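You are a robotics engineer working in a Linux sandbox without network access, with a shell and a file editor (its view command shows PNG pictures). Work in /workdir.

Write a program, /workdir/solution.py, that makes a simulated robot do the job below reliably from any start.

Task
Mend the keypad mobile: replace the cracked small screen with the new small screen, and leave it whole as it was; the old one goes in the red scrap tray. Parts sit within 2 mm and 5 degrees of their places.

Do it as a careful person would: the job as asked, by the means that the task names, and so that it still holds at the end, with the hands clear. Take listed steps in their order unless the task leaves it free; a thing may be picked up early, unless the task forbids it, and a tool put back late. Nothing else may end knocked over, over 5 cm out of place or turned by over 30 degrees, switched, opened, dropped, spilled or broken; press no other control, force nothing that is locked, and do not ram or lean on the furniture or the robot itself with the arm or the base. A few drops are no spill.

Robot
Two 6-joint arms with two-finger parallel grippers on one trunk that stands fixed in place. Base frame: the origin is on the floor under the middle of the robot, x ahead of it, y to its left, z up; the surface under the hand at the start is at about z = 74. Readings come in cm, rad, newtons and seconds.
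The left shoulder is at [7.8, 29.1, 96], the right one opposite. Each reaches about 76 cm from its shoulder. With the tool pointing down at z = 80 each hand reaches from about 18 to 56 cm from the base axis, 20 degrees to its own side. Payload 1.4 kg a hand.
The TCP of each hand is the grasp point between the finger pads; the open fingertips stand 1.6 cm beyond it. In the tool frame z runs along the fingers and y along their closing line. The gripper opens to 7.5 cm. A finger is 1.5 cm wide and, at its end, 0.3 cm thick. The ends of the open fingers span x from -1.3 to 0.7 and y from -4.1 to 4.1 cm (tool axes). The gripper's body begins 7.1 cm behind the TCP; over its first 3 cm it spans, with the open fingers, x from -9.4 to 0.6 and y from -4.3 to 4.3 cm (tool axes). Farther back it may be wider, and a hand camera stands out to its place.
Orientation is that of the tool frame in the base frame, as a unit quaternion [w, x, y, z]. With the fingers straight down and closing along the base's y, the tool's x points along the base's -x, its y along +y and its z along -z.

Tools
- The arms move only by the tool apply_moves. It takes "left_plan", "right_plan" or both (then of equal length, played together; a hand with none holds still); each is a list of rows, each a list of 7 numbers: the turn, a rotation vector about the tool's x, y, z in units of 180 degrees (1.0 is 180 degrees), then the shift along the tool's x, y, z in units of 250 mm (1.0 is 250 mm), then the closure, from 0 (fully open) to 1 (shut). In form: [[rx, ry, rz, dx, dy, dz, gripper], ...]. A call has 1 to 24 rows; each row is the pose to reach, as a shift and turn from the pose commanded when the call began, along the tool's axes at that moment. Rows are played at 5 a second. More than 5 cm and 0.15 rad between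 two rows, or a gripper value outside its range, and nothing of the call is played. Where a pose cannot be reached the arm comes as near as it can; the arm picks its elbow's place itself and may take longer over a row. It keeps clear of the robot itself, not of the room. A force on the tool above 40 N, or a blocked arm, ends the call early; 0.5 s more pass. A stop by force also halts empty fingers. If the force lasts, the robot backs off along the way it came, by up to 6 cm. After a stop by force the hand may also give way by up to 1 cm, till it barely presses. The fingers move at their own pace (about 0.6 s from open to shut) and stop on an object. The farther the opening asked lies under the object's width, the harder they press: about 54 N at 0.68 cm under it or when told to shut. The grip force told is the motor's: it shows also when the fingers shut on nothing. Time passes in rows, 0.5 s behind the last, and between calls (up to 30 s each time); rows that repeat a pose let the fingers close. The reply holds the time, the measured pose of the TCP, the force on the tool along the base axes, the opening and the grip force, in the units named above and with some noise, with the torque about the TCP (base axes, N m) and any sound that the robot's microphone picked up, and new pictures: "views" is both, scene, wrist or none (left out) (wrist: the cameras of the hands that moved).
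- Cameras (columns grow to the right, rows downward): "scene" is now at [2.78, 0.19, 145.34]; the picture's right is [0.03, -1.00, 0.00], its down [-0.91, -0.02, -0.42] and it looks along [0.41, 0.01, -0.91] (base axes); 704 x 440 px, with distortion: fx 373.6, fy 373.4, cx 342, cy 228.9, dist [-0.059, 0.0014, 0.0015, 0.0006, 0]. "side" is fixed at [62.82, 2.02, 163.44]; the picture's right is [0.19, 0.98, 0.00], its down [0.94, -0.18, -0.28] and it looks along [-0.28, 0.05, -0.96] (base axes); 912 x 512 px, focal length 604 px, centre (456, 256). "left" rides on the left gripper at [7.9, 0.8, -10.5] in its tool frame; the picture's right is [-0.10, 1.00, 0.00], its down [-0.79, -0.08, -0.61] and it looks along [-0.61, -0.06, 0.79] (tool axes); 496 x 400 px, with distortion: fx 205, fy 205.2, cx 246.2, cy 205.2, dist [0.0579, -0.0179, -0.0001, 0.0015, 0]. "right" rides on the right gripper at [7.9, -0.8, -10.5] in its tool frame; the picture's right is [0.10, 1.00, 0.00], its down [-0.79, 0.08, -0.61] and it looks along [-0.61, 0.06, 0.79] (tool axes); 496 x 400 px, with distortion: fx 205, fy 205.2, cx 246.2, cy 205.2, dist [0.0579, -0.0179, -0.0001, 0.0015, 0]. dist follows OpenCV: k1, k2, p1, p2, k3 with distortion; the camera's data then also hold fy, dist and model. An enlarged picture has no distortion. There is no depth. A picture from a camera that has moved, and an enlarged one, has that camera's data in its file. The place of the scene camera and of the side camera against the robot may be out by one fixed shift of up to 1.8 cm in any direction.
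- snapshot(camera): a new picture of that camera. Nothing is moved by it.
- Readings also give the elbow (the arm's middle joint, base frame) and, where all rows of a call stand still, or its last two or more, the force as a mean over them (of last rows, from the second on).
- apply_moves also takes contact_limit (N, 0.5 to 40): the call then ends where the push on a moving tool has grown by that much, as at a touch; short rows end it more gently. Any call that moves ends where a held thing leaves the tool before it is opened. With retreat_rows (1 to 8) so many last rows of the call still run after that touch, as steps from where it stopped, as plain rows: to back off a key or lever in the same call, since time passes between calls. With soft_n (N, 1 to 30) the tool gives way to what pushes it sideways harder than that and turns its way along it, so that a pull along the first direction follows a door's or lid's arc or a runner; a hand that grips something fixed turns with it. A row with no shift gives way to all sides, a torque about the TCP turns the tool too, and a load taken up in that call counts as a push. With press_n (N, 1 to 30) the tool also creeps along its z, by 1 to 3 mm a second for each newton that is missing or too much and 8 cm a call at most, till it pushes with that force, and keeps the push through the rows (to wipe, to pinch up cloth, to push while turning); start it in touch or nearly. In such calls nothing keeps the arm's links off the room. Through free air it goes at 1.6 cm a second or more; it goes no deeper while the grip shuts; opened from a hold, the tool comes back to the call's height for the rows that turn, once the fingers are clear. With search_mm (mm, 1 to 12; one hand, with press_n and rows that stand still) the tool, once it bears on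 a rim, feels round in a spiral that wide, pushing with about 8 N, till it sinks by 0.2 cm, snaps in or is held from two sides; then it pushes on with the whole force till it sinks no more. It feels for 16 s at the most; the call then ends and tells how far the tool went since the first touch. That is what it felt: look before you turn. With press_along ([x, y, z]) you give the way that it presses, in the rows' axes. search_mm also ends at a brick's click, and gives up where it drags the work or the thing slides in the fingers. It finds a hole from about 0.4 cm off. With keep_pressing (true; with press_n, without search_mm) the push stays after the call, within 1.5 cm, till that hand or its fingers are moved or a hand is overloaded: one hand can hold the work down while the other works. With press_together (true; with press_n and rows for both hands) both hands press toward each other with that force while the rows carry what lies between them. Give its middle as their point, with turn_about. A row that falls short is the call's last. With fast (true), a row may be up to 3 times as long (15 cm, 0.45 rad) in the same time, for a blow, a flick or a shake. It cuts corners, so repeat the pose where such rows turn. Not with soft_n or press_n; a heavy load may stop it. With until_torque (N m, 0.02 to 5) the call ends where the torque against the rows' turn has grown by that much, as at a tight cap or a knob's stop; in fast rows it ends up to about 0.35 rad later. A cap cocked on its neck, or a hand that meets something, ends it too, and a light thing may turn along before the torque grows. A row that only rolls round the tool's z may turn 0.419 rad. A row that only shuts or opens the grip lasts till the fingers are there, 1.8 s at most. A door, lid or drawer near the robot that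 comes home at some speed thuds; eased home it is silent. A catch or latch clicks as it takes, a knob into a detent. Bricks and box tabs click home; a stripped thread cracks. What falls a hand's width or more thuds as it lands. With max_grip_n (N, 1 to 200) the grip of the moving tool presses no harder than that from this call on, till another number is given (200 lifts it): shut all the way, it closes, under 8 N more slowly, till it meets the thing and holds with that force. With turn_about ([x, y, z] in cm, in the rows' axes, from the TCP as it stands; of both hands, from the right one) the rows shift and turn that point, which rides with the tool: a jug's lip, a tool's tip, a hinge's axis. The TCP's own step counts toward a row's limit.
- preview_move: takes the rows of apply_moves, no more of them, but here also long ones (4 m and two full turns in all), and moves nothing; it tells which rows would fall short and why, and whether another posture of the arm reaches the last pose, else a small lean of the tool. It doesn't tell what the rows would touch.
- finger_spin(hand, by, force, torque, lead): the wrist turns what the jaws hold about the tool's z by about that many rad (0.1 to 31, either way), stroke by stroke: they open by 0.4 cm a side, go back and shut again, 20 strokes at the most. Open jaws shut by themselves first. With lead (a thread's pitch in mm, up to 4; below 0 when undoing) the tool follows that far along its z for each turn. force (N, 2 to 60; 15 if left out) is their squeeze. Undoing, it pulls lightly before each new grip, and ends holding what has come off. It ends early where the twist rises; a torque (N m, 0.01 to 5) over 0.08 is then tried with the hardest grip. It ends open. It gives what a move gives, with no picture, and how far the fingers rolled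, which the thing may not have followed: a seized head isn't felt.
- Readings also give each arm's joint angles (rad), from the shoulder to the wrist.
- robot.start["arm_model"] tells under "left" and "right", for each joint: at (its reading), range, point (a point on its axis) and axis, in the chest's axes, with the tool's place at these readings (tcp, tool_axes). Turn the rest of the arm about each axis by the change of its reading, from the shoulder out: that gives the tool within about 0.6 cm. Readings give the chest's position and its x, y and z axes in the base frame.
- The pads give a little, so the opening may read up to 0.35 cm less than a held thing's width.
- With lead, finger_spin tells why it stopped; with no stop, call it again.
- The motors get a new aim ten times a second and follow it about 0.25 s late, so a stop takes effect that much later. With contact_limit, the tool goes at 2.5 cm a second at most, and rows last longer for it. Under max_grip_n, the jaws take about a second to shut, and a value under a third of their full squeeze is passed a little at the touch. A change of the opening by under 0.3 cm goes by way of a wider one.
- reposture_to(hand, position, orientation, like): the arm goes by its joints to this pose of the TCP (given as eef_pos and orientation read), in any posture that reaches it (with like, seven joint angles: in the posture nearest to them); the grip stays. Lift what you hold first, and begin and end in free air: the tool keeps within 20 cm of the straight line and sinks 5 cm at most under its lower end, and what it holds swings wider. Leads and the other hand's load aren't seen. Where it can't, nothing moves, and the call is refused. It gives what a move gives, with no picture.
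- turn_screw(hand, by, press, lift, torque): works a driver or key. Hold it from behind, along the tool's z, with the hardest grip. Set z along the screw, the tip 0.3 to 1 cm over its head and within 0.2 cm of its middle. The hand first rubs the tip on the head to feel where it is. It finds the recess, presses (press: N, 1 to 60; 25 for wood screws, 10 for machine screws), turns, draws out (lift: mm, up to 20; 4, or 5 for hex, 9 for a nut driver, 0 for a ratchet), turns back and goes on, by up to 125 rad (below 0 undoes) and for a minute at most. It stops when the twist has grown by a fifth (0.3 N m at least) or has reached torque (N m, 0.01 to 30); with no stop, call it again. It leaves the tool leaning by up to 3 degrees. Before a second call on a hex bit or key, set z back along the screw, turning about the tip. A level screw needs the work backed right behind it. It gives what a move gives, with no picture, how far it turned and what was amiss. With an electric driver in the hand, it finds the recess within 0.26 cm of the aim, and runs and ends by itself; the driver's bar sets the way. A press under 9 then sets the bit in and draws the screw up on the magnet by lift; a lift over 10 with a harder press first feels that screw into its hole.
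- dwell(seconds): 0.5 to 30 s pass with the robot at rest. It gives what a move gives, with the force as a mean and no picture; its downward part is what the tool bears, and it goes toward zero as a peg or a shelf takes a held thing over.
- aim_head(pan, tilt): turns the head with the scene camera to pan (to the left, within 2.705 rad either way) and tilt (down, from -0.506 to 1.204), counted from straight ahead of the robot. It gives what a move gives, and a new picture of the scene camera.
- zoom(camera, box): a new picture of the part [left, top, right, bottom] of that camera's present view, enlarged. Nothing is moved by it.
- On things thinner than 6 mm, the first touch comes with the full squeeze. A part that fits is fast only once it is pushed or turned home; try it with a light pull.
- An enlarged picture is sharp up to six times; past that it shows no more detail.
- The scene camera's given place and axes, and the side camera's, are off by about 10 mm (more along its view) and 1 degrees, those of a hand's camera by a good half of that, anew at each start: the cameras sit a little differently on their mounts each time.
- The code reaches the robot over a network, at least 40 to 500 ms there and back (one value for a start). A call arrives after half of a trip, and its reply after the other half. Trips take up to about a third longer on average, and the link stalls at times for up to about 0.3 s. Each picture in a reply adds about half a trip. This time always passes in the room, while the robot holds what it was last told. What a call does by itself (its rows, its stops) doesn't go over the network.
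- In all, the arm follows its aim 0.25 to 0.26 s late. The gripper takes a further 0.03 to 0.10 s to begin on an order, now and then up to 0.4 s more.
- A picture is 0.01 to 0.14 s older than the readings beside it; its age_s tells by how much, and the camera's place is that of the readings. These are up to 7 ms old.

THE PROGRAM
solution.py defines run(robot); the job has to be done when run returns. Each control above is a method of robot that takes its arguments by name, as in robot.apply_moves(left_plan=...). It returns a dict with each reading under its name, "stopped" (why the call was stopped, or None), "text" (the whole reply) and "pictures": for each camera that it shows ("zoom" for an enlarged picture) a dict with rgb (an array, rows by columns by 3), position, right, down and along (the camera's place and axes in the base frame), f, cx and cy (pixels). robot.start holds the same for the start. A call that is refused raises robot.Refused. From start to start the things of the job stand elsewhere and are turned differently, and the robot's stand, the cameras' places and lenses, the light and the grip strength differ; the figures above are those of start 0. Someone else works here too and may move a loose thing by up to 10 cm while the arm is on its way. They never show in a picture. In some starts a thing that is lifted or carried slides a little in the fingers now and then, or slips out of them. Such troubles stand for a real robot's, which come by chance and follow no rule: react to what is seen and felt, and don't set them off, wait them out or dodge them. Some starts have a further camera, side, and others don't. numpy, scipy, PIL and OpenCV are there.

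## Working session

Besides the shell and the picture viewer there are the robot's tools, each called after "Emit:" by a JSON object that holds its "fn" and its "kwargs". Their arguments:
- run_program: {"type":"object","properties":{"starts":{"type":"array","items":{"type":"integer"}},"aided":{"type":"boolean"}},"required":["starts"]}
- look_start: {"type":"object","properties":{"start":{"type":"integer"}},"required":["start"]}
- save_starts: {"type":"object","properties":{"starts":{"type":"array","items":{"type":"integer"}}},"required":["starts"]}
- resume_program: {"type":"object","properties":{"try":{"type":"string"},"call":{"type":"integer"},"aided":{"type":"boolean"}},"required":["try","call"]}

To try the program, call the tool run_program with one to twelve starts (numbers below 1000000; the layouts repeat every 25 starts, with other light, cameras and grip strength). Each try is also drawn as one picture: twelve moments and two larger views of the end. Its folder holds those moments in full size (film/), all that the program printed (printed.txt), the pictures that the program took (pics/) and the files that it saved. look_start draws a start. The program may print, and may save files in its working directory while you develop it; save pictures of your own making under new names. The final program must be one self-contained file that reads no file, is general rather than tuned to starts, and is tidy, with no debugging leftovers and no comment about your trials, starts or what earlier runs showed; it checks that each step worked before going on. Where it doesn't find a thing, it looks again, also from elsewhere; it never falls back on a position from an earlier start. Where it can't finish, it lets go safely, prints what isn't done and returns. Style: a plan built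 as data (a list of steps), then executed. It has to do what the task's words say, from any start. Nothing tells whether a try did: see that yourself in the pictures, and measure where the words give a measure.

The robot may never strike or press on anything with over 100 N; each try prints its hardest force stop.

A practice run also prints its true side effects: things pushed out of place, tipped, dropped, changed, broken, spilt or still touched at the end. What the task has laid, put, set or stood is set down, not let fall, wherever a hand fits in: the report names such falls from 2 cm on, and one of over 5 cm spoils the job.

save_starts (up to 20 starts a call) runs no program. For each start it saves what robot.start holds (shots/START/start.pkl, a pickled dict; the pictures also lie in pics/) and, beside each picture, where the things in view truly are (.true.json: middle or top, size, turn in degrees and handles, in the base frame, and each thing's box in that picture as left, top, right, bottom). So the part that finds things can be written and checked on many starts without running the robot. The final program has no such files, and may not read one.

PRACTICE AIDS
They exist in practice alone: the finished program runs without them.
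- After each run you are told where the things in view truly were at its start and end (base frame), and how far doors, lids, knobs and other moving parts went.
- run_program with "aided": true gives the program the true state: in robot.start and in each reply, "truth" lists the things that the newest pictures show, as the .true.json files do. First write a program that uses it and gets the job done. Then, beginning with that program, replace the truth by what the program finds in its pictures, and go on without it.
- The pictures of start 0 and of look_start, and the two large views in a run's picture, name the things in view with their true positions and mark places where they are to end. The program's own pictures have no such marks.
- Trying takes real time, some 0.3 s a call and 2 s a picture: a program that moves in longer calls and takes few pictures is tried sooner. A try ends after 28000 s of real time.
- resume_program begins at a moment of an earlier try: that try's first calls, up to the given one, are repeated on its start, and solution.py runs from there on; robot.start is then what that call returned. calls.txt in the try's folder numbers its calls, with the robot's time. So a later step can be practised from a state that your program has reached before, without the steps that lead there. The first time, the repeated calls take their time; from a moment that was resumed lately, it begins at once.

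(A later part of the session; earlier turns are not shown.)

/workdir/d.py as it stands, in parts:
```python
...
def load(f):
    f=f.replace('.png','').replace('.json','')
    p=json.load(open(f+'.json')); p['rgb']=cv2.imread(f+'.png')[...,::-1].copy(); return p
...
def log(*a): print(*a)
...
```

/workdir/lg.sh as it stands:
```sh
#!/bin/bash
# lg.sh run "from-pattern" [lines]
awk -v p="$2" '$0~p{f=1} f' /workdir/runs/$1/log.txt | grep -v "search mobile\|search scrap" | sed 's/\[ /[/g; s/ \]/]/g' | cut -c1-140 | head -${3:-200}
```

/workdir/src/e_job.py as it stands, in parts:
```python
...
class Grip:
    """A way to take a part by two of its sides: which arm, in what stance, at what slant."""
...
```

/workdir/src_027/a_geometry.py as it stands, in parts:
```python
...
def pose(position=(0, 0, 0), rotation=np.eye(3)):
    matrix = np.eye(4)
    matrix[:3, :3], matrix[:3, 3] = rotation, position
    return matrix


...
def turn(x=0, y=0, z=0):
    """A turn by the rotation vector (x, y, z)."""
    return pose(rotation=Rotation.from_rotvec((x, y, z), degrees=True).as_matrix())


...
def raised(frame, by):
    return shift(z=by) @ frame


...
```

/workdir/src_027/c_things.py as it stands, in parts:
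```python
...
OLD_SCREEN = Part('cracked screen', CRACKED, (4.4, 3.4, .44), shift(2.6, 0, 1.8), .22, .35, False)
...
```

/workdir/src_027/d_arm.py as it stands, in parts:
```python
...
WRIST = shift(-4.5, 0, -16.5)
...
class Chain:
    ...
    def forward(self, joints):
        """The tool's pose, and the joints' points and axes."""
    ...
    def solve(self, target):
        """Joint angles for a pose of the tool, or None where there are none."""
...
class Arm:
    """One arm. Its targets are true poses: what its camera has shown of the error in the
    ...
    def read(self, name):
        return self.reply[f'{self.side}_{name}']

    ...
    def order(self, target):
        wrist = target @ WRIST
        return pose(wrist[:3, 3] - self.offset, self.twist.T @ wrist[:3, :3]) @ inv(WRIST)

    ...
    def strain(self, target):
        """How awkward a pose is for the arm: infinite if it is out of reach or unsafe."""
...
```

```bash
cd /workdir && ls runs/028_start412 | grep -v pkl; ls runs/028_start412/film; head -3 runs/028_start412/calls.txt | cut -c1-300; grep -n -i "pop\|snap\|left the" runs/028_start41[2456]/calls.txt | cut -c1-220
```

```text
calls.txt
film
film.png
log.txt
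pics
printed.txt
solution.py
00_0s.png
01_22s.png
02_49s.png
03_76s.png
04_101s.png
05_130s.png
06_182s.png
07_233s.png
08_296s.png
09_354s.png
10_448s.png
11_531s.png
1 1.3 s reposture_to
2 2.6 s reposture_to
3 3.8 s aim_head
```

```bash
cd /workdir && ./lg.sh 028_start413 "TROUBLE stopped" 125 2>/dev/null | grep -v "^settle"
```

```text
TROUBLE stopped in row 15 (left hand): the held thing left the tool; the commanded pose is now the measured one
grip new screen right (90, 0) 0 False
mount [0.53 -0.13 -0.6 0.47 0.13 0.57] 1.0
#63 #64 align 0.94 [-0.58 -0.87 -0.09 0.35 1.99 0.96]
bias [0.28 1.34 0.12] [1.19 -1.64 -0.96]
grip new screen right (90, 0) 0 False
#65 #66 align 0.74 [-0.06 0.36 0.03 0.62 0.37 0.19]
#67 #68 see new screen 0.21 [-0.9 -0.99 0.45 -2.61 1.16 1.74]
#69 search new screen False 1 0.71 [41.92 7.09 74.72 -0.14 -0.02 44.83]
#70 search new screen False 1 0.18 [41.66 7.28 74.31 -0.82 -1.29 44.43]
#71 search new screen False 7 0.97 [41.57 7.4 74.52 -18.5 -7.96 45.05]
#72 search new screen False 1 0.93 [41.54 7.4 74.5 -18.7 -7.96 45.05]
grip new screen left (0, 0) 0 True
mount [0.71 0.31 0.15 -0.09 0.25 0.12] 0.89
#73 #74 align 0.94 [-0.62 1.33 0.28 0.04 0.44 0.17]
bias [1.52 0.71 -0.11] [3.36 0.72 1.51]
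grip new screen left (0, 0) 0 True
#75 #76 see new screen 1.0 [0.33 -0.06 -0.08 0.05 -0.45 -0.85]
#77 see new screen 1.0 [-0.1 0.02 0. -0.05 -0.01 -0.03]
#78 see new screen 1.0 [-0.15 -0.05 0.01 0.1 0.02 -0.11]
grip new screen left (180, 0) 0 True
#79 #80 see new screen 0.99 [-0.43 -0.13 0.13 -0.83 1.04 -2.51]
#81 see new screen 0.98 [-0.05 -0.09 -0.02 -0.16 0.08 0.16]
#82 see new screen 0.96 [0. 0.02 -0.01 0.04 0.05 0.03]
grip new screen right (0, 0) 21 True
#83 #84 see new screen 1.0 [0.42 -0.75 -0.14 -1.76 -0.35 -1.31]
#85 see new screen 0.99 [-0. 0.35 0.17 -0.05 -0.06 0.04]
#86 see new screen 0.98 [0.01 -0.11 -0.03 -0.03 -0.02 -0.14]
grip new screen left (0, 0) 0 True
#87 #88 align 0.71 [0.22 -0.01 -0.1 0.28 -0.93 -0.73]
#89 #90 see new screen 1.0 [0.05 0.29 -0.05 0.7 -0.35 0.31]
#91 see new screen 1.0 [-0.04 0.04 0.02 -0.17 0.01 -0.03]
#92 see new screen 1.0 [-0.14 -0.07 0.02 0.07 0.1 -0.05]
grip new screen left (180, 0) 0 True
#93 #94 see new screen 0.96 [-0.38 -0.06 0.02 -0.96 0.11 0.05]
#95 see new screen 0.98 [-0.02 -0.11 0.03 -0.38 0.25 0.16]
#96 see new screen 0.96 [0.06 0.12 -0.04 0.06 -0.05 0.01]
grip new screen right (0, 0) 21 True
#97 #98 see new screen 0.99 [0.65 -0.98 -0.11 -5.57 -0.53 0.06]
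#99 see new screen 0.99 [-0.03 0.26 0.19 -0.15 0.13 0.13]
#100 see new screen 0.99 [0.05 -0.09 -0.04 0.13 -0. -0.]
grip new screen right (-90, 0) 0 False
#101 #102 align 0.62 [-0.5 -0.23 0.08 -0.08 0.87 -0.24]
#103 #104 see new screen 0.96 [0.13 0.26 -0.14 0.19 -1.17 0.23]
#105 see new screen 0.98 [0.04 0.18 0.18 -1.05 0.45 -0.01]
#106 see new screen 0.98 [-0.02 -0.05 -0.01 0.29 0.1 -0.05]
shut -0.05 14.5 [-0.03 -0.02 0.05] [-0.04 0.03 -0.04]
lift 2.2 1.69 [-0.3, -1.4, 0.4] 4.35
#107 #108 held new screen 0.87 0.7 0.71 [0.04 0.04 0.01 -0.37 -0.25 0.11]
carry [44. -9. 74. 0. 0. 42.19]
#109 #110 held new screen 0.87 0.71 0.71 [-0. 0.01 0.01 -0.04 0.17 -0.03]
touch -1.2 [1.97 1.7 1.36 1.19 0.79 0.64 0.26 -0.01 -0.34 -0.3 -0.35] [-2.5, -1.0, 3.2]
#111 #112 see new screen 0.98 [0.06 -0. -0.05 0.35 -1.24 0.04]
TROUBLE the new screen does not stay put
grip new screen right (0, 0) 21 True
mount [0.53 -0.13 -0.59 0.49 0.15 0.56] 1.0
#118 #119 align 0.93 [0.47 -0.83 -0.24 -0.87 -1.2 0.03]
bias [-0.03 1.77 0.2] [1.45 -1.43 -0.95]
grip new screen right (0, 0) 21 True
#120 #121 see new screen 1.0 [-0.1 0.55 0.21 0.67 -0.07 0.05]
#122 see new screen 0.99 [0.03 0.11 0.02 0.13 -0.05 0.22]
#123 see new screen 0.99 [-0.05 -0.17 0. -0.1 0.01 -0.24]
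```

```bash
cd /workdir && sed -n 92,200p runs/028_start413/log.txt | sed 's/\[ /[/g; s/ \]/]/g' | cut -c1-120 | grep -E "settle|grip|search new" | head -75; ls runs/028_start413/pics | sed -n 50,80p | tr '\n' ' '
```

```text
grip new screen right (90, 0) 0 False
grip new screen right (90, 0) 0 False
#69 search new screen False 1 0.71 [41.92 7.09 74.72 -0.14 -0.02 44.83]
#70 search new screen False 1 0.18 [41.66 7.28 74.31 -0.82 -1.29 44.43]
#71 search new screen False 7 0.97 [41.57 7.4 74.52 -18.5 -7.96 45.05]
#72 search new screen False 1 0.93 [41.54 7.4 74.5 -18.7 -7.96 45.05]
grip new screen left (0, 0) 0 True
grip new screen left (0, 0) 0 True
settle [-0. -0.03 -0.01]
settle [-0.08 0.06 0.38]
settle [-0.06 -0.04 0.39]
settle [-0.02 -0.03 0.37]
settle [-0.02 -0.02 0.38]
settle [-0.03 -0.1 0.41]
settle [0.01 -0.08 0.39]
settle [0.02 -0.12 0.4]
settle [0.07 -0.08 0.41]
grip new screen left (180, 0) 0 True
settle [0.03 0.05 -0.05]
settle [-0.06 0.14 0.38]
settle [-0.01 0.15 0.35]
settle [-0.02 0.04 0.38]
settle [0.04 0.07 0.36]
settle [0.07 0.05 0.37]
settle [0.1 0.01 0.37]
settle [0.12 -0.01 0.39]
settle [0.2 0.03 0.4]
grip new screen right (0, 0) 21 True
settle [0.04 0.01 -0.03]
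settle [-0.11 0.2 0.43]
settle [-0.07 0.19 0.42]
settle [-0.05 0.19 0.41]
settle [-0.03 0.18 0.41]
settle [-0.04 0.22 0.4]
settle [-0.01 0.19 0.39]
settle [0.03 0.18 0.42]
settle [0.03 0.22 0.41]
grip new screen left (0, 0) 0 True
settle [-0.11 0.01 -0.06]
settle [0.11 -0.03 0.37]
settle [0.05 -0.11 0.37]
settle [0.1 -0.08 0.36]
settle [0.07 -0.13 0.36]
settle [0.1 -0.13 0.38]
settle [0.1 -0.17 0.37]
settle [0.12 -0.17 0.34]
settle [0.2 -0.11 0.36]
grip new screen left (180, 0) 0 True
settle [0.1 -0.1 0.07]
settle [-0.06 0.06 0.38]
settle [-0.03 0.01 0.36]
settle [0.02 -0.02 0.37]
settle [0.09 -0.01 0.39]
settle [0.13 -0.02 0.4]
settle [0.15 -0.05 0.4]
settle [0.16 -0.1 0.4]
settle [0.18 -0.13 0.41]
grip new screen right (0, 0) 21 True
settle [-0.06 -0.07 -0.16]
settle [-0.17 0.28 0.52]
settle [-0.13 0.29 0.51]
settle [-0.06 0.27 0.48]
settle [-0.04 0.29 0.49]
settle [0.02 0.32 0.54]
settle [0.02 0.33 0.51]
settle [0.03 0.34 0.52]
settle [0.04 0.31 0.51]
grip new screen right (-90, 0) 0 False
settle [0.01 -0.01 0.05]
settle [-0. -0.05 -0.15]
settle [-0.07 -0.12 -0.11]
settle [0.06 0.14 0.17]
settle [-0. -0.1 -0.15]
settle [-0.02 0.05 0.03]
072_zoom.png 079_zoom.json 079_zoom.png 082_zoom.json 082_zoom.png 097_zoom.json 097_zoom.png 101_zoom.json 101_zoom.png 104_zoom.json 104_zoom.png 107_zoom.json 107_zoom.png 110_zoom.json 110_zoom.png 125_zoom.json 125_zoom.png 128_zoom.json 128_zoom.png 130_zoom.json 130_zoom.png 144_zoom.json 144_zoom.png 145_zoom.json 145_zoom.png 148_zoom.json 148_zoom.png 151_zoom.json 151_zoom.png 154_zoom.json 154_zoom.png 
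```

```bash
cd /workdir && cat sr.py; ls runs/028_start413/pics | head -5; ls runs/028_start413 | head; find runs/028_start413 -name "*.pkl" | head -3
```

```text
exec(open('/workdir/d.py').read())
n,k=int(sys.argv[1]),float(sys.argv[2])
sheet([showrec(pk(a.split(':')[0],int(i)),k) for a in sys.argv[3:] for i in a.split(':')[1].split(',')],n)
000_left.json
000_left.png
000_right.json
000_right.png
000_scene.json
001_HOLDER.pkl
002_HOLDER.pkl
003_TRAY.pkl
004_TRAY.pkl
005_HOLDER.pkl
006_HOLDER.pkl
007_WHOLE.pkl
008_WHOLE.pkl
009_WHOLE.pkl
010_bare.pkl
runs/028_start413/103_WHOLE.pkl
runs/028_start413/006_HOLDER.pkl
runs/028_start413/157_HOLDER.pkl
```

```bash
cd /workdir && python3 sr.py 3 0.9 028_start413:72,75,77,78,85,106
```

```text
(no output)
```

View /workdir/v/a.png

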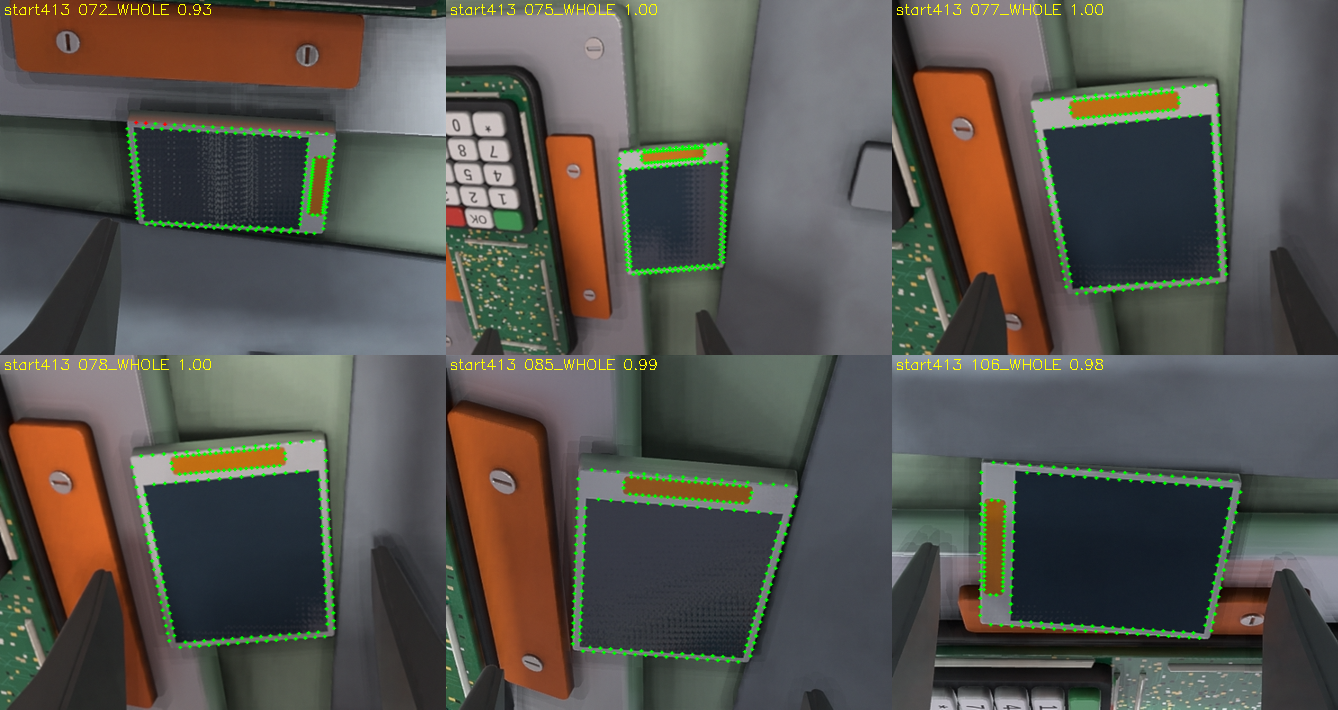

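```bash
cd /workdir && sed -n 45,72p runs/028_start417/log.txt | sed 's/\[ /[/g; s/ \]/]/g' | cut -c1-150; sed -n 68,100p runs/028_start417/calls.txt | tr '\n' ';'; ls runs/028_start417/film; python3 sr.py 3 0.9 028_start417:45,46,50
```

```text
lift 2.2 1.72 [-1.5, -0.5, 0.1] 3.67
#30 #31 held screen clip 0.8 0.54 0.56 [-0.01 -0.02 -0.02 -0.14 -0.48 0.32]
carry [28. -6. 74. 0. 0. 70.04]
#32 #33 held screen clip 0.79 0.44 0.44 [0.01 0.03 0. 0.14 0.15 -0.24]
touch -0.6 [2.07 1.83 1.51 1.11 0.86 0.56 0.18 0.11 0.09] [-0.7, 0.7, 3.0]
#34 #35 see screen clip 0.81 [-0.09 0.14 -0.14 1.5 2.24 -0.11]
==== put the cracked screen in the scrap tray
grip cracked screen left (0, 0) 0 True
#37 #38 align 0.98 [0.89 0.18 -0.17 0.18 -0.85 0.1]
#39 align 0.96 [0. -0.08 -0.08 -0.05 -0.29 -0.]
#40 seated cracked screen 0.97 [0.04 -0. -0.07 0.45 -0.19 0.03]
settle [-0.1 0.06 -0.09]
#41 align 0.94 [-0.09 -0.03 0.03 -0.05 -0.02 -0.01]
#42 seated cracked screen 0.97 [0.04 -0. -0.05 0.45 -0.22 0.05]
settle [-0.02 0.01 0.]
shut -0.06 14.3 [-0. -0.02 0.] [0.09 0.02 -0.]
lift 2.2 1.81 [-1.8, 1.7, -1.0] 3.34
#43 #44 held cracked screen 0.94 0.73 0.73 [-0.05 0.03 -0.01 0.67 1.03 0.49]
carry [54.01 -7.45 75.08 -14.9 -5.36 64.65]
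#45 tray 0.88 [0.44 0.49 0.42 0.55 -1.4 -0.61]
carry [54.04 -8.11 75.5 -14.94 -5.24 64.65]
#46 #47 held cracked screen 0.96 0.75 0.75 [-0. -0. 0.01 0.08 0.01 -0.05]
touch 0.3 [0.17 0.49 1.17 0.82 0.77 0.71] [4.2, -2.9, 2.4]
TROUBLE stopped in row 2 (left hand): the force on the tool passed its limit at 40 N (the readings are from after the stop); the commanded pose is now
#48 search mobile True 1 0.87 [46.03 1.32 74.08 -0.27 -0.29 45.08]
#49 search mobile True 1 0.82 [46.07 1.26 73.97 -0.21 -0.1 45.1]
#50 search scrap tray True 1 0.98 [56.21 -8.48 73.99 -0.39 -0.31 -132.79]
#51 search scrap tray True 1 0.95 [55.64 -8.46 74.59 -0.86 -0.17 -132.85]
68 141.4 s apply_moves;69 142.2 s apply_moves;70 143.0 s apply_moves;71 143.8 s apply_moves;72 144.6 s apply_moves;73 145.5 s apply_moves;74 146.7 s apply_moves;75 148.1 s apply_moves;76 149.1 s apply_moves;77 149.2 s zoom;78 151.6 s apply_moves;79 153.2 s reposture_to;80 153.3 s zoom;81 156.0 s reposture_to;82 157.2 s apply_moves;83 157.3 s zoom;84 160.1 s apply_moves;85 160.2 s zoom;86 162.0 s apply_moves;87 167.4 s apply_moves;88 167.5 s zoom;89 173.7 s apply_moves;90 174.9 s apply_moves;91 177.1 s apply_moves;92 177.2 s zoom;93 182.2 s apply_moves;94 182.2 s zoom;95 184.5 s apply_moves;96 184.7 s zoom;97 187.3 s apply_moves;98 188.1 s apply_moves;99 188.9 s apply_moves;100 189.7 s apply_moves;00_0s.png
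01_21s.png
02_48s.png
03_71s.png
04_100s.png
05_135s.png
06_160s.png
07_201s.png
08_254s.png
09_317s.png
10_397s.png
11_487s.png
```

View /workdir/v/a.png

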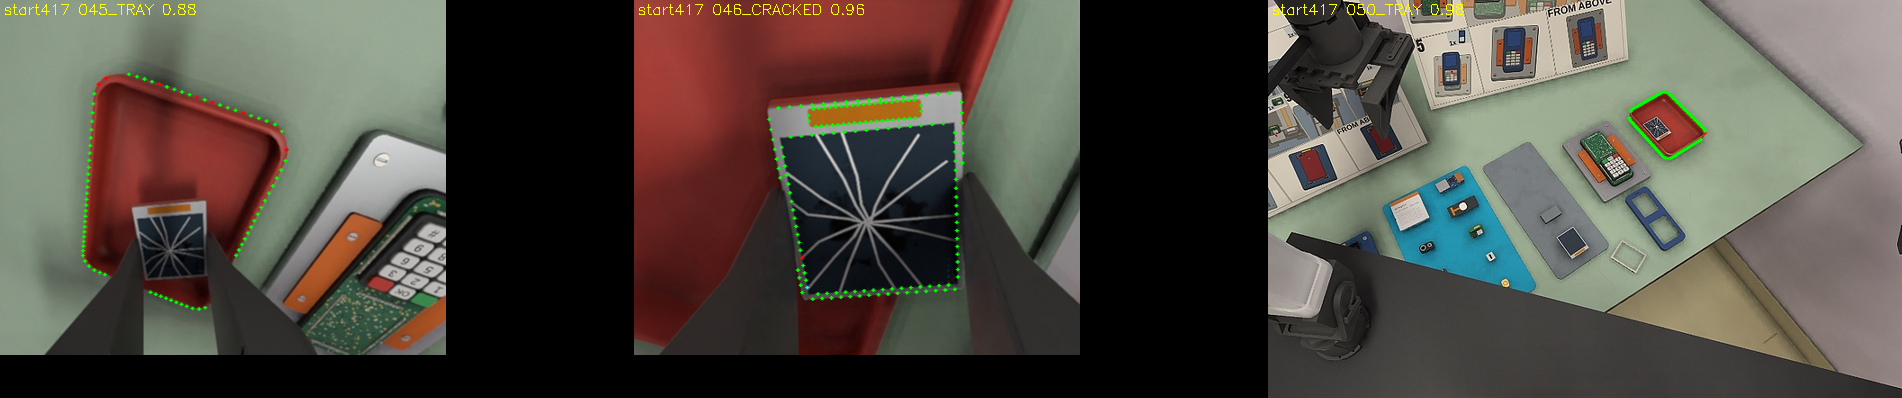

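View /workdir/runs/028_start417/film.png

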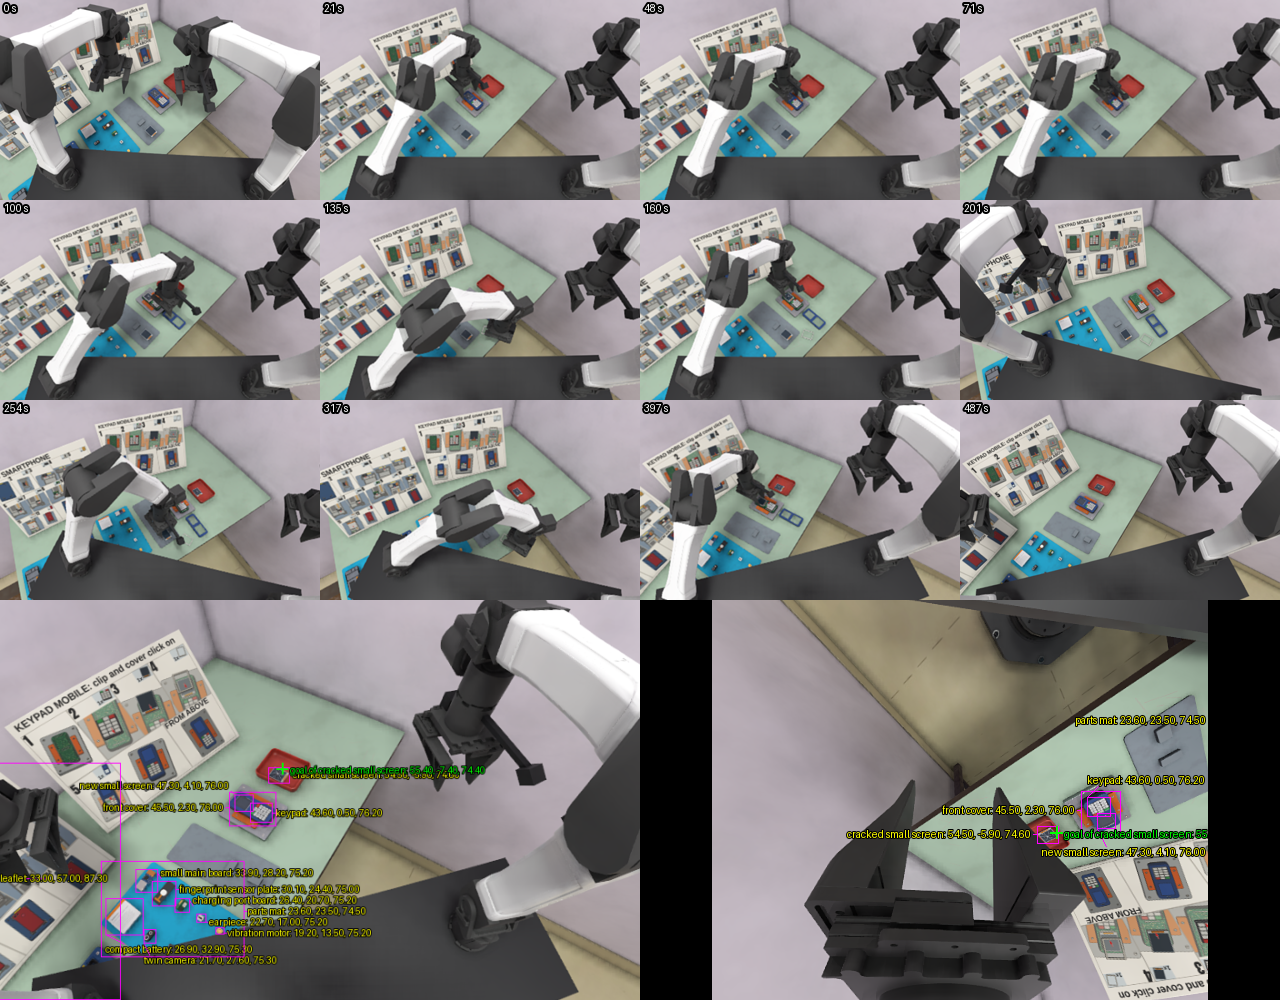

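```bash
cd /workdir && cat d.py | head -40; grep -h "bias" runs/028_start417/log.txt; ls shots | head -30 | tr '\n' ' '; echo; for s in 410 411 412 413 414 415 416 417; do echo "--- $s"; awk '/put the cracked/{f=1} /put in the new/{f=0} f' runs/028_start$s/log.txt | grep -E "grip|carry|touch|tray " | sed 's/\[ /[/g; s/ \]/]/g' | cut -c1-150; done
```

```text
# development helpers
import json,glob,pickle,sys,time
for _f in sorted(glob.glob('/workdir/src/[a-e]_*.py')): exec(compile(open(_f).read(),_f,'exec'))
np.set_printoptions(precision=3,suppress=True,linewidth=170)
SCREEN0=Shape(SCREEN)
def load(f):
    f=f.replace('.png','').replace('.json','')
    p=json.load(open(f+'.json')); p['rgb']=cv2.imread(f+'.png')[...,::-1].copy(); return p
def vec(T): return np.r_[T[:3,3],angles(T)]
def draw(v,k=1.5):
    im=cv2.resize(v.rgb[...,::-1].astype('u1'),None,fx=k,fy=k,interpolation=cv2.INTER_CUBIC); f=v.last
    for u,vis,us,ag in zip(f['pixels'],f['visible'],f['usable'],f['agree']):
        if vis and abs(u).max()<3000: cv2.circle(im,tuple(int(x) for x in((u+.5)*k-.5)*16),20,(0,255,0) if ag else (0,0,255) if us else (255,255,0),-1,cv2.LINE_AA,4)
    return im
def sheet(ims,n,out='v/a.png'):
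    H=max(i.shape[0] for i in ims);W=max(i.shape[1] for i in ims)
    ims=[np.pad(i,((0,H-i.shape[0]),(0,W-i.shape[1]),(0,0))) for i in ims]
    while len(ims)%n: ims.append(ims[0]*0)
    cv2.imwrite(out,np.vstack([np.hstack(ims[i:i+n]) for i in range(0,len(ims),n)]))
def log(*a): print(*a)
def rec(f):
    d=pickle.load(open(f,'rb')); v=View.__new__(View); v.rgb=cv2.imdecode(d['jpg'],1).astype('f4'); v.focal=d['f']; v.centre=d['c']; v.pose=d['pose']; v.blocked=cv2.imdecode(d['blocked'],0)
    return v,globals()[f.split('/')[-1][4:-4].replace('SCREEN','SCREEN0')],d
def pk(run,n): return glob.glob(f'/workdir/runs/{run}*/{n:03d}_*.pkl')[0]
def showrec(f,k=1.,redo=False):
    v,sh,d=rec(f); r=locate(v,sh,d['guess'],*d['a'],**d['k']) if redo else d['r']
    q,T,_=fit(v,sh,r[1],(.05,),.01,.01); im=draw(v,k); cv2.putText(im,f.split('/')[-2][4:]+' '+f.split('/')[-1][:-4]+f' {r[0]:.2f}',(3,14),0,.5,(0,255,255),1); return im
bias [ 1.39 -0.88 -0.36] [ 3.32 3.36 -1.28]
bias [ 0.4 -0.82 -0.1 ] [-1.52 -0.68 4.99]
bias [ 1.62 -1.12 -0.42] [ 3.29 3.42 -1.28]
bias [ 1.31 -0.52 -0.37] [ 3.21 3.34 -1.35]
0 1 10 11 12 13 14 15 16 17 18 19 2 20 21 22 23 24 3 4 5 6 7 8 9 
--- 410
grip cracked screen left (180, 0) 0 True
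carry [56.83 -4.69 75.39 -18.77 -12.53 44.19]
#46 tray 0.97 [-0.02 0.29 0.16 0.36 0.02 -0.38]
carry [57.05 -4.89 75.55 -18.77 -12.52 44.19]
touch -1.2 [1.18 1.15 0.97 0.8 0.43 0.08 -0.25 -0.27 -0.49 -0.54 -0.54] [1.0, -1.1, 2.2]
#49 tray 1.0 [-0.08 -0.4 0.01 0.47 0.05 -0.64]
--- 411
grip cracked screen left (0, 0) 0 True
carry [58.27 -2.31 75.39 -20.79 -10.3 63.98]
#50 tray 0.97 [-0.23 -0.32 0.23 -0.6 0.86 -0.33]
carry [58.33 -2.69 75.62 -20.84 -10.2 63.98]
touch 0.3 [1.36 1.2 0.74 0.37 0.45 0.22] [1.0, -0.3, 0.0]
#53 tray 0.95 [0.16 -0.19 0.03 -0.5 0.76 0.18]
--- 412
grip cracked screen left (0, 0) 0 True
carry [52.73 -6.52 75.39 -19.63 -11.16 44.7]
#47 tray 0.73 [-0.44 0.22 -0.01 -0.11 0.72 0.06]
carry [53.19 -6.37 75.38 -21.82 -7.95 64.43]
touch -1.2 [1.68 1.36 1. 0.7 0.41 0.17 -0.1 -0.06 -0.37 -0.42 -0.38] [0.6, -0.2, 0.2]
#50 tray 0.72 [0.18 -0.26 0.05 0.15 0.36 0.02]
--- 413
grip cracked screen left (0, 0) 0 True
carry [55.04 -5.09 75.08 -14.72 -5.89 65.53]
#45 tray 0.94 [-0.13 -0.03 0.17 -0.04 0.28 -0.73]
carry [54.95 -5.21 75.25 -14.73 -5.86 65.53]
touch -0.3 [1.33 1.29 1.34 0.31 0.21 -0.08 -0.12 -0.25] [-0.2, 0.7, 0.7]
#48 tray 0.91 [-0. -0.19 0.12 0.11 0.42 0.42]
--- 414
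grip cracked screen right (0, 0) 14 True
grip cracked screen right (0, 0) 7 True
carry [40.93 -13.71 74.4 0. 0. 0.03]
#50 tray 0.76 [0.52 -0.12 -0.07 -0.48 -0.35 -0.32]
carry [40.41 -13.58 74.33 0. 0. 0.03]
touch -0.9 [2.05 1.7 1.39 1.08 0.73 0.51 0.16 -0.11 -0.1 -0.11] [-1.2, -0.2, 3.2]
#53 tray 0.86 [0.06 -0.22 -0. -0.35 -0.34 0.32]
--- 415
grip cracked screen left (0, 0) 0 True
carry [53.66 -0.46 74.76 -7.58 -3.69 63.95]
#46 tray 0.97 [-0.22 -0.28 0.24 -0.32 0.92 -0.42]
carry [53.69 -0.82 75. -7.6 -3.65 63.95]
touch -0.6 [1.64 1.16 0.81 0.76 0.31 0.07 -0.24 -0.27 -0.28] [1.1, -0.7, 2.6]
#49 tray 0.97 [0.3 -0.08 -0.25 0.77 1.04 0.36]
--- 416
grip cracked screen left (0, 0) 0 True
carry [48.12 0.81 74.4 0. 0. 44.12]
#47 tray 0.94 [0.23 0.11 0.25 1.01 -0.42 -0.27]
carry [48.03 0.58 74.65 0. 0. 44.12]
touch -0.9 [2.13 1.79 1.54 1.18 0.8 0.61 0.24 -0.03 -0.1 -0.12] [0.2, 0.6, 2.5]
#50 tray 0.97 [-0.08 0.06 0.1 0.82 -0.44 0.]
--- 417
grip cracked screen left (0, 0) 0 True
carry [54.01 -7.45 75.08 -14.9 -5.36 64.65]
#45 tray 0.88 [0.44 0.49 0.42 0.55 -1.4 -0.61]
carry [54.04 -8.11 75.5 -14.94 -5.24 64.65]
touch 0.3 [0.17 0.49 1.17 0.82 0.77 0.71] [4.2, -2.9, 2.4]
#50 search scrap tray True 1 0.98 [56.21 -8.48 73.99 -0.39 -0.31 -132.79]
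#51 search scrap tray True 1 0.95 [55.64 -8.46 74.59 -0.86 -0.17 -132.85]
grip cracked screen right (0, 0) 14 True
grip cracked screen right (0, 0) 14 True
grip cracked screen right (90, 0) -7 True
```

```bash
cd /workdir && sed -n 72,90p runs/028_start417/log.txt | sed 's/\[ /[/g; s/ \]/]/g' | cut -c1-150; cat > t.py <<'EOF'
exec(open('/workdir/d.py').read())
class R: pass
def mk(n):
    r=R(); r.start=pickle.load(open(f'shots/{n}/start.pkl','rb')); return r
def show(n,side,place,pitch,yaw,off,tw):
    a=Arm(mk(n),side); a.offset=np.array(off); a.twist=turn(*tw)[:3,:3]
    g=Grip(OLD_SCREEN,(yaw,0),pitch)
    P=pose(place[:3])@turn(*place[3:])
    for dz in (3.5,1.8,0,-1,-2):
        T=raised(P@g.hold,dz); j=a.chain.solve(a.order(T))
        print(n,dz,None if j is None else (j,np.abs(a.chain.range-j[:,None]).min(1)[2]),round(a.strain(T),1), norm((a.order(T)@WRIST)[:3,3]-a.chain.points[1]))
    print(a.chain.range[2])
import re
def bias(s):
    l=[l for l in open(f'runs/028_start{s}/log.txt') if l.startswith('bias')][0]
    x=[float(v) for v in re.findall(r'-?\d+\.\d*',l)]; return x[:3],x[3:]
show(17,'left',[54.04,-8.11,75.5,-14.94,-5.24,64.65],0,0,*bias(417))
show(13,'left',[54.95,-5.21,75.25,-14.73,-5.86,65.53],0,0,*bias(413))
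show(12,'left',[53.19,-6.37,75.38,-21.82,-7.95,64.43],0,0,*bias(412))
show(11,'left',[58.33,-2.69,75.62,-20.84,-10.2,63.98],0,0,*bias(411))
show(10,'left',[57.05,-4.89,75.55,-18.77,-12.52,44.19],0,180,*bias(410))
EOF
python3 t.py
```

```text
#51 search scrap tray True 1 0.95 [55.64 -8.46 74.59 -0.86 -0.17 -132.85]
grip cracked screen right (0, 0) 14 True
mount [0.31 0.01 -0.09 -0.81 0.66 -0.06] 1.01
#53 #54 align 0.88 [0.91 0.09 -0.28 1.56 -0.6 -4.99]
bias [0.4 -0.82 -0.1] [-1.52 -0.68 4.99]
grip cracked screen right (0, 0) 14 True
#55 #56 see cracked screen 0.98 [1.41 -0.37 -2.17 10.13 -1.4 -18.34]
grip cracked screen right (90, 0) -7 True
#57 #58 see cracked screen 0.99 [-0.14 -0.42 -0.01 -0.71 -0.27 -0.15]
==== put in the new screen
grip new screen left (0, 0) 0 True
mount [-0.17 -0.37 -0.32 0.16 -0.32 -0.37] 1.0
#60 #61 align 0.98 [-0.78 1.13 0.35 0.12 0.27 0.1]
bias [1.62 -1.12 -0.42] [3.29 3.42 -1.28]
grip new screen left (0, 0) 0 True
#62 #63 see new screen 1.0 [-0.73 -0.53 -0.41 0.05 1.39 -0.17]
#64 see new screen 1.0 [-0.07 0.01 0. 0.29 0.11 0.05]
settle [-0.06 0.02 -0.03]
#65 see new screen 1.0 [0.05 -0.01 0.02 0.03 0.01 0.11]
17 3.5 (array([0.594, 1.18 , 0.713, 0.905, 1.544, 1.758]), np.float64(0.6783106131279466)) 0.7 52.159845943102
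17 1.8 (array([0.594, 1.195, 0.752, 0.852, 1.544, 1.758]), np.float64(0.716616036686206)) 0 52.15896818999481
17 0 (array([0.594, 1.217, 0.78 , 0.801, 1.544, 1.758]), np.float64(0.7455097386476729)) 0 52.218397239256106
17 -1 (array([0.594, 1.231, 0.792, 0.775, 1.544, 1.758]), np.float64(0.7570100669352947)) 0 52.27817085350044
17 -2 (array([0.594, 1.247, 0.8  , 0.751, 1.544, 1.758]), np.float64(0.7654978805971022)) 0 52.356979337418004
[0.035 3.054]
13 3.5 (array([0.572, 1.22 , 0.652, 0.966, 1.513, 1.708]), np.float64(0.6169253729788772)) 2.5 52.22154399652164
13 1.8 (array([0.572, 1.234, 0.692, 0.912, 1.513, 1.708]), np.float64(0.6573415795910487)) 1.3 52.23861759705487
13 0 (array([0.572, 1.255, 0.722, 0.862, 1.513, 1.708]), np.float64(0.68678744288666)) 0.4 52.316934083888555
13 -1 (array([0.572, 1.27 , 0.733, 0.836, 1.513, 1.708]), np.float64(0.698058579098413)) 0.1 52.387123571514856
13 -2 (array([0.572, 1.286, 0.741, 0.812, 1.513, 1.708]), np.float64(0.7059965595481827)) 0 52.47627883393023
[0.035 3.054]
12 3.5 (array([0.56 , 1.105, 0.921, 0.737, 1.517, 1.68 ]), np.float64(0.8864646763662773)) 0 51.03419679324422
12 1.8 (array([0.56 , 1.128, 0.944, 0.691, 1.517, 1.68 ]), np.float64(0.9092417955127666)) 0 51.07977027634177
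12 0 (array([0.56 , 1.157, 0.961, 0.645, 1.517, 1.68 ]), np.float64(0.9258358367808226)) 0 51.189553300032216
12 -1 (array([0.56 , 1.176, 0.964, 0.623, 1.517, 1.68 ]), np.float64(0.9287926007924175)) 0 51.27775181561742
12 -2 (array([0.56 , 1.195, 0.967, 0.601, 1.517, 1.68 ]), np.float64(0.9321845741780128)) 0 51.385263407627605
[0.035 3.054]
11 3.5 (array([0.506, 1.113, 0.889, 0.738, 1.567, 1.682]), np.float64(0.8536988359023876)) 0 51.43168589871588
11 1.8 (array([0.506, 1.136, 0.914, 0.69 , 1.567, 1.682]), np.float64(0.878722850689456)) 0 51.462282456676036
11 0 (array([0.506, 1.164, 0.932, 0.644, 1.567, 1.682]), np.float64(0.8971234466101305)) 0 51.5557940994709
11 -1 (array([0.506, 1.181, 0.939, 0.62 , 1.567, 1.682]), np.float64(0.9039598471490099)) 0 51.63479242066342
11 -2 (array([0.506, 1.199, 0.943, 0.597, 1.567, 1.682]), np.float64(0.908461751411827)) 0 51.73300369612192
[0.035 3.054]
10 3.5 (array([ 0.65 ,  1.119,  0.883,  0.745,  1.579, -1.701]), np.float64(0.8478698346713702)) 0 51.45793353988438
10 1.8 (array([ 0.65 ,  1.141,  0.907,  0.698,  1.579, -1.701]), np.float64(0.8724810449425905)) 0 51.492660366928206
10 0 (array([ 0.65 ,  1.169,  0.925,  0.652,  1.579, -1.701]), np.float64(0.890393297415535)) 0 51.59049836864104
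10 -1 (array([ 0.65 ,  1.187,  0.932,  0.628,  1.579, -1.701]), np.float64(0.8969291915866561)) 0 51.671873875905604
10 -2 (array([ 0.65 ,  1.205,  0.936,  0.605,  1.579, -1.701]), np.float64(0.9011043633436395)) 0 51.77244033045224
[0.035 3.054]
```

```bash
cd /workdir && cat >> t.py <<'EOF'
a=Arm(mk(17),'left'); c=a.chain
for e in np.arange(.05,1.5,.1):
    j=np.array([.594,1.195,e,.852,1.544,1.758]); T,p,ax=c.forward(j)
    M=np.c_[np.cross(ax,T[:3,3]-p),20*ax]
    u=ax[1]; d=p[3]-p[1]; d=d-u*(d@u)
    print(round(e,2),np.linalg.svd(M)[1][-1].round(2),norm(d).round(2))
EOF
python3 t.py | tail -15; grep -h "touch" runs/027_start40*/log.txt | cut -c1-70 | awk '{print $3,$4}' | tr -d '[' | awk '{printf "%s ", $1}'
```

```text
0.05 1.43 51.39
0.15 0.66 51.57
0.25 0.07 51.62
0.35 0.77 51.54
0.45 1.43 51.34
0.55 2.06 51.0
0.65 2.65 50.54
0.75 3.22 49.95
0.85 3.75 49.24
0.95 4.27 48.41
1.05 4.76 47.45
1.15 5.23 46.37
1.25 5.69 45.18
1.35 6.13 43.88
1.45 6.56 42.47
2. 1.99 2. 2.12 2.14 1.56 2.02 2.03 1.44 2.04 1.96 1.4 2.16 1.99 1.36 2.12 2. 2.05 2.13 2.09 1.75 2.02 2.06 2.04 1.95 2.15 1.95 1.99 2.04 2. 2.24 
```

```bash
cd /workdir && ./lg.sh 028_start416 "put in the new" 130 2>/dev/null | grep -v "^ease"
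```

```text
==== put in the new screen
grip new screen left (0, 0) -14 True
#54 #55 see new screen 1.0 [-0.1 -0.26 -0.32 -0.31 1.09 0.01]
#56 see new screen 1.0 [0.04 0. -0. -0.27 -0.28 0.04]
settle [0. -0.02 0.02]
#57 see new screen 1.0 [-0.03 0.02 0.02 0.13 -0.09 -0.14]
settle [0.05 -0.04 0.02]
shut -0.09 21.0 [0. 0.06 0.03] [-0. -0.06 -0.03]
lift 2.2 2.12 [1.0, -0.9, -1.0] 3.31
#58 #59 held new screen 0.98 0.74 0.75 [-0.03 -0.05 0.04 -0.88 -0.44 -0.16]
carry [41.79 11.91 75.8 0. 0. 44.12]
#60 #61 held new screen 0.87 0.81 0.81 [-0.01 -0.01 -0.01 -0.11 0.09 0.03]
#62 #63 align 0.94 [0.04 0.13 -0.05 -0.15 0.09 0.03]
settle [-0.08 0.02 -0.14]
#64 align 0.91 [-0.07 -0.08 0.02 -0.2 -0.22 -0.02]
settle [-0.03 0.01 -0.03]
pushed 0.15 [0. -0.08 0.07]
#65 align 0.93 [-0.09 0.01 -0. 0.08 0.16 -0.23]
#66 seated new screen 0.94 [0.01 -0.01 -0.04 0.41 -0.02 -0.38]
==== click on the screen clip
grip screen clip left (0, 0) 0 True
#68 #69 see screen clip 0.97 [0.19 -0.12 -0.03 -1.07 -0.13 0.43]
#70 see screen clip 0.91 [-0.06 -0.03 0.17 0.24 0.1 -0.15]
settle [-0.08 0.04 -0.14]
#71 see screen clip 0.88 [-0.04 0.07 -0.1 0.03 0.14 0.]
settle [0.1 -0.1 0.07]
settle [0.01 -0.05 0.08]
settle [0.05 -0.1 0.07]
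settle [0.08 -0.05 0.1]
settle [-0.01 -0.05 0.11]
settle [0.06 -0.11 0.09]
settle [-0.01 -0.02 0.06]
settle [0.04 -0. 0.06]
shut -0.11 31.9 [0.03 0.03 0.06] [-0.04 0.12 -0.06]
lift 2.2 1.66 [0.7, -0.9, -2.2] 3.64
#72 #73 held screen clip 0.69 0.52 0.57 [0.1 -0.02 0.02 -0.72 -0.52 -0.44]
carry [41.79 11.91 75.95 0. 0. 44.12]
#74 #75 held screen clip 0.68 0.49 0.44 [-0.2 -0.03 0.03 0.48 5.93 0.09]
#76 #77 align 0.97 [0.21 -0.07 0.11 -0.02 -0.01 0.26]
settle [0.02 -0.06 0.07]
#78 align 0.94 [-0.1 0.04 -0.02 0.35 -0.09 0.07]
settle [-0.11 0.07 -0.09]
settle [0.03 -0.01 -0.06]
pushed 0.35 [0. -0.08 -0.02]
pushed 0.7 [-0.01 -0.09 -0.08]
pushed 1.4 [-0.06 -0.09 -0.15]
#79 #80 held screen clip 0.71 0.43 0.52 [0.15 0.01 0.04 1.81 -4.97 1.63]
#81 #82 align 0.96 [-0.05 0.02 0.04 0.04 -0.04 -0.14]
settle [0. -0.01 -0.02]
#83 align 0.96 [0.1 -0.06 -0.09 -0.13 -0.03 0.23]
settle [-0.05 0.02 -0.05]
pushed 0.35 [0.09 -0.06 0.]
pushed 0.7 [0.04 -0.08 -0.02]
pushed 1.4 [-0.04 -0.09 -0.06]
#84 #85 held screen clip 0.66 0.51 0.54 [-0.01 0.02 -0.01 -0.23 0.28 -0.84]
#86 #87 align 0.98 [-0.07 0.02 0.03 -0.02 -0.11 -0.26]
settle [0.06 -0.05 0.]
#88 align 0.97 [-0.01 -0.04 -0.02 -0.1 0.12 0.09]
settle [0.05 0.05 -0.05]
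pushed 0.35 [0.17 -0.03 -0.02]
pushed 0.7 [0.12 -0.04 -0.04]
pushed 1.4 [0.08 -0.04 -0.08]
#89 #90 held screen clip 0.8 0.47 0.55 [-0.11 0.01 0.14 -0.52 1.06 0.21]
#91 #92 align 0.97 [0.02 0.04 0.06 0.01 -0.02 -0.01]
settle [0.06 0. -0.06]
#93 align 0.97 [-0.03 -0.02 -0.04 0.03 -0.01 -0.06]
settle [-0.03 0.08 -0.1]
pushed 0.35 [0.08 -0.01 0.11]
pushed 0.7 [0.04 -0.02 0.08]
pushed 1.4 [-0. -0.06 0.02]
TROUBLE the screen clip does not go home
carry [38. -11. 74. 0. 0. 44.45]
touch -0.3 [2.16 1.78 1.42 1.16 0.95 0.61 0.54 0.5] [0.9, 0.2, 2.7]
grip screen clip left (0, 0) 0 True
mount [1.05 0.16 -0.63 0.01 0.53 0.14] 1.0
#99 #100 align 0.98 [0.03 -0.23 0.06 0.02 0.16 0.18]
bias [2.12 1.57 -0.11] [-0.18 2.54 1.75]
grip screen clip left (0, 0) 0 True
#101 #102 see screen clip 0.97 [0.06 0.09 -0.24 -1.04 0.7 -0.3]
#103 see screen clip 0.91 [0.04 0.05 -0.02 -0.11 -0.12 -0.2]
settle [-0. 0.04 -0.11]
#104 see screen clip 0.9 [-0.09 0.03 0.03 -0.17 -0.2 -0.12]
settle [0.03 -0.05 0.11]
settle [0.06 0.03 -0.]
shut -0.07 32.4 [0.07 0.02 -0.] [-0.04 0.1 -0.03]
lift 2.2 1.64 [0.9, 1.2, -0.8] 3.68
#105 #106 held screen clip 0.79 0.5 0.54 [0.1 0.01 0.02 -0.64 -0.33 -0.02]
carry [41.66 12.12 75.95 0. 0. 44.14]
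#107 #108 held screen clip 0.7 0.53 0.55 [-0.02 -0.01 -0.01 0.13 0.15 -0.03]
#109 #110 align 0.99 [-0.04 0.02 -0. -0. 0.05 -0.05]
settle [-0.02 0.05 -0.06]
#111 align 0.99 [-0.02 0.02 -0.02 0. -0.05 0.04]
settle [-0.02 0.04 -0.04]
pushed 0.35 [0.09 -0.09 -0.13]
pushed 0.7 [0.08 -0.03 -0.17]
pushed 1.4 [-0.04 -0.05 -0.23]
#112 #113 held screen clip 0.74 0.55 0.54 [-0.01 -0.02 0. 0.02 -0.38 0.03]
#114 #115 align 0.99 [-0.13 -0. 0.01 0.2 -0.09 -0.29]
settle [-0.07 0.05 -0.09]
#116 align 0.97 [0.09 -0.02 -0.01 -0.23 0.07 0.26]
settle [-0.05 -0.01 0.06]
pushed 0.35 [0.1 -0.01 -0.14]
pushed 0.7 [0.11 0. -0.16]
heard snap
pushed 1.4 [-0. -0.04 -0.22]
#117 align 0.97 [-0. 0.11 0.24 0.19 -0.04 -0.06]
#118 seated screen clip 0.89 [-0.02 -0. 0. 0.3 0.08 0.27]
==== click on the front cover
TROUBLE stopped in row 3 (left hand): the held thing left the tool; the commanded pose is now the measured one
grip front cover left (0, 0) 0 True
mount [1.03 0.17 -0.61 0.03 0.5 0.15] 1.0
```

```bash
cd /workdir && python3 sr.py 3 1.1 028_start416:71,72,73,75,80,90,105,106,107
```

```text
(no output)
```

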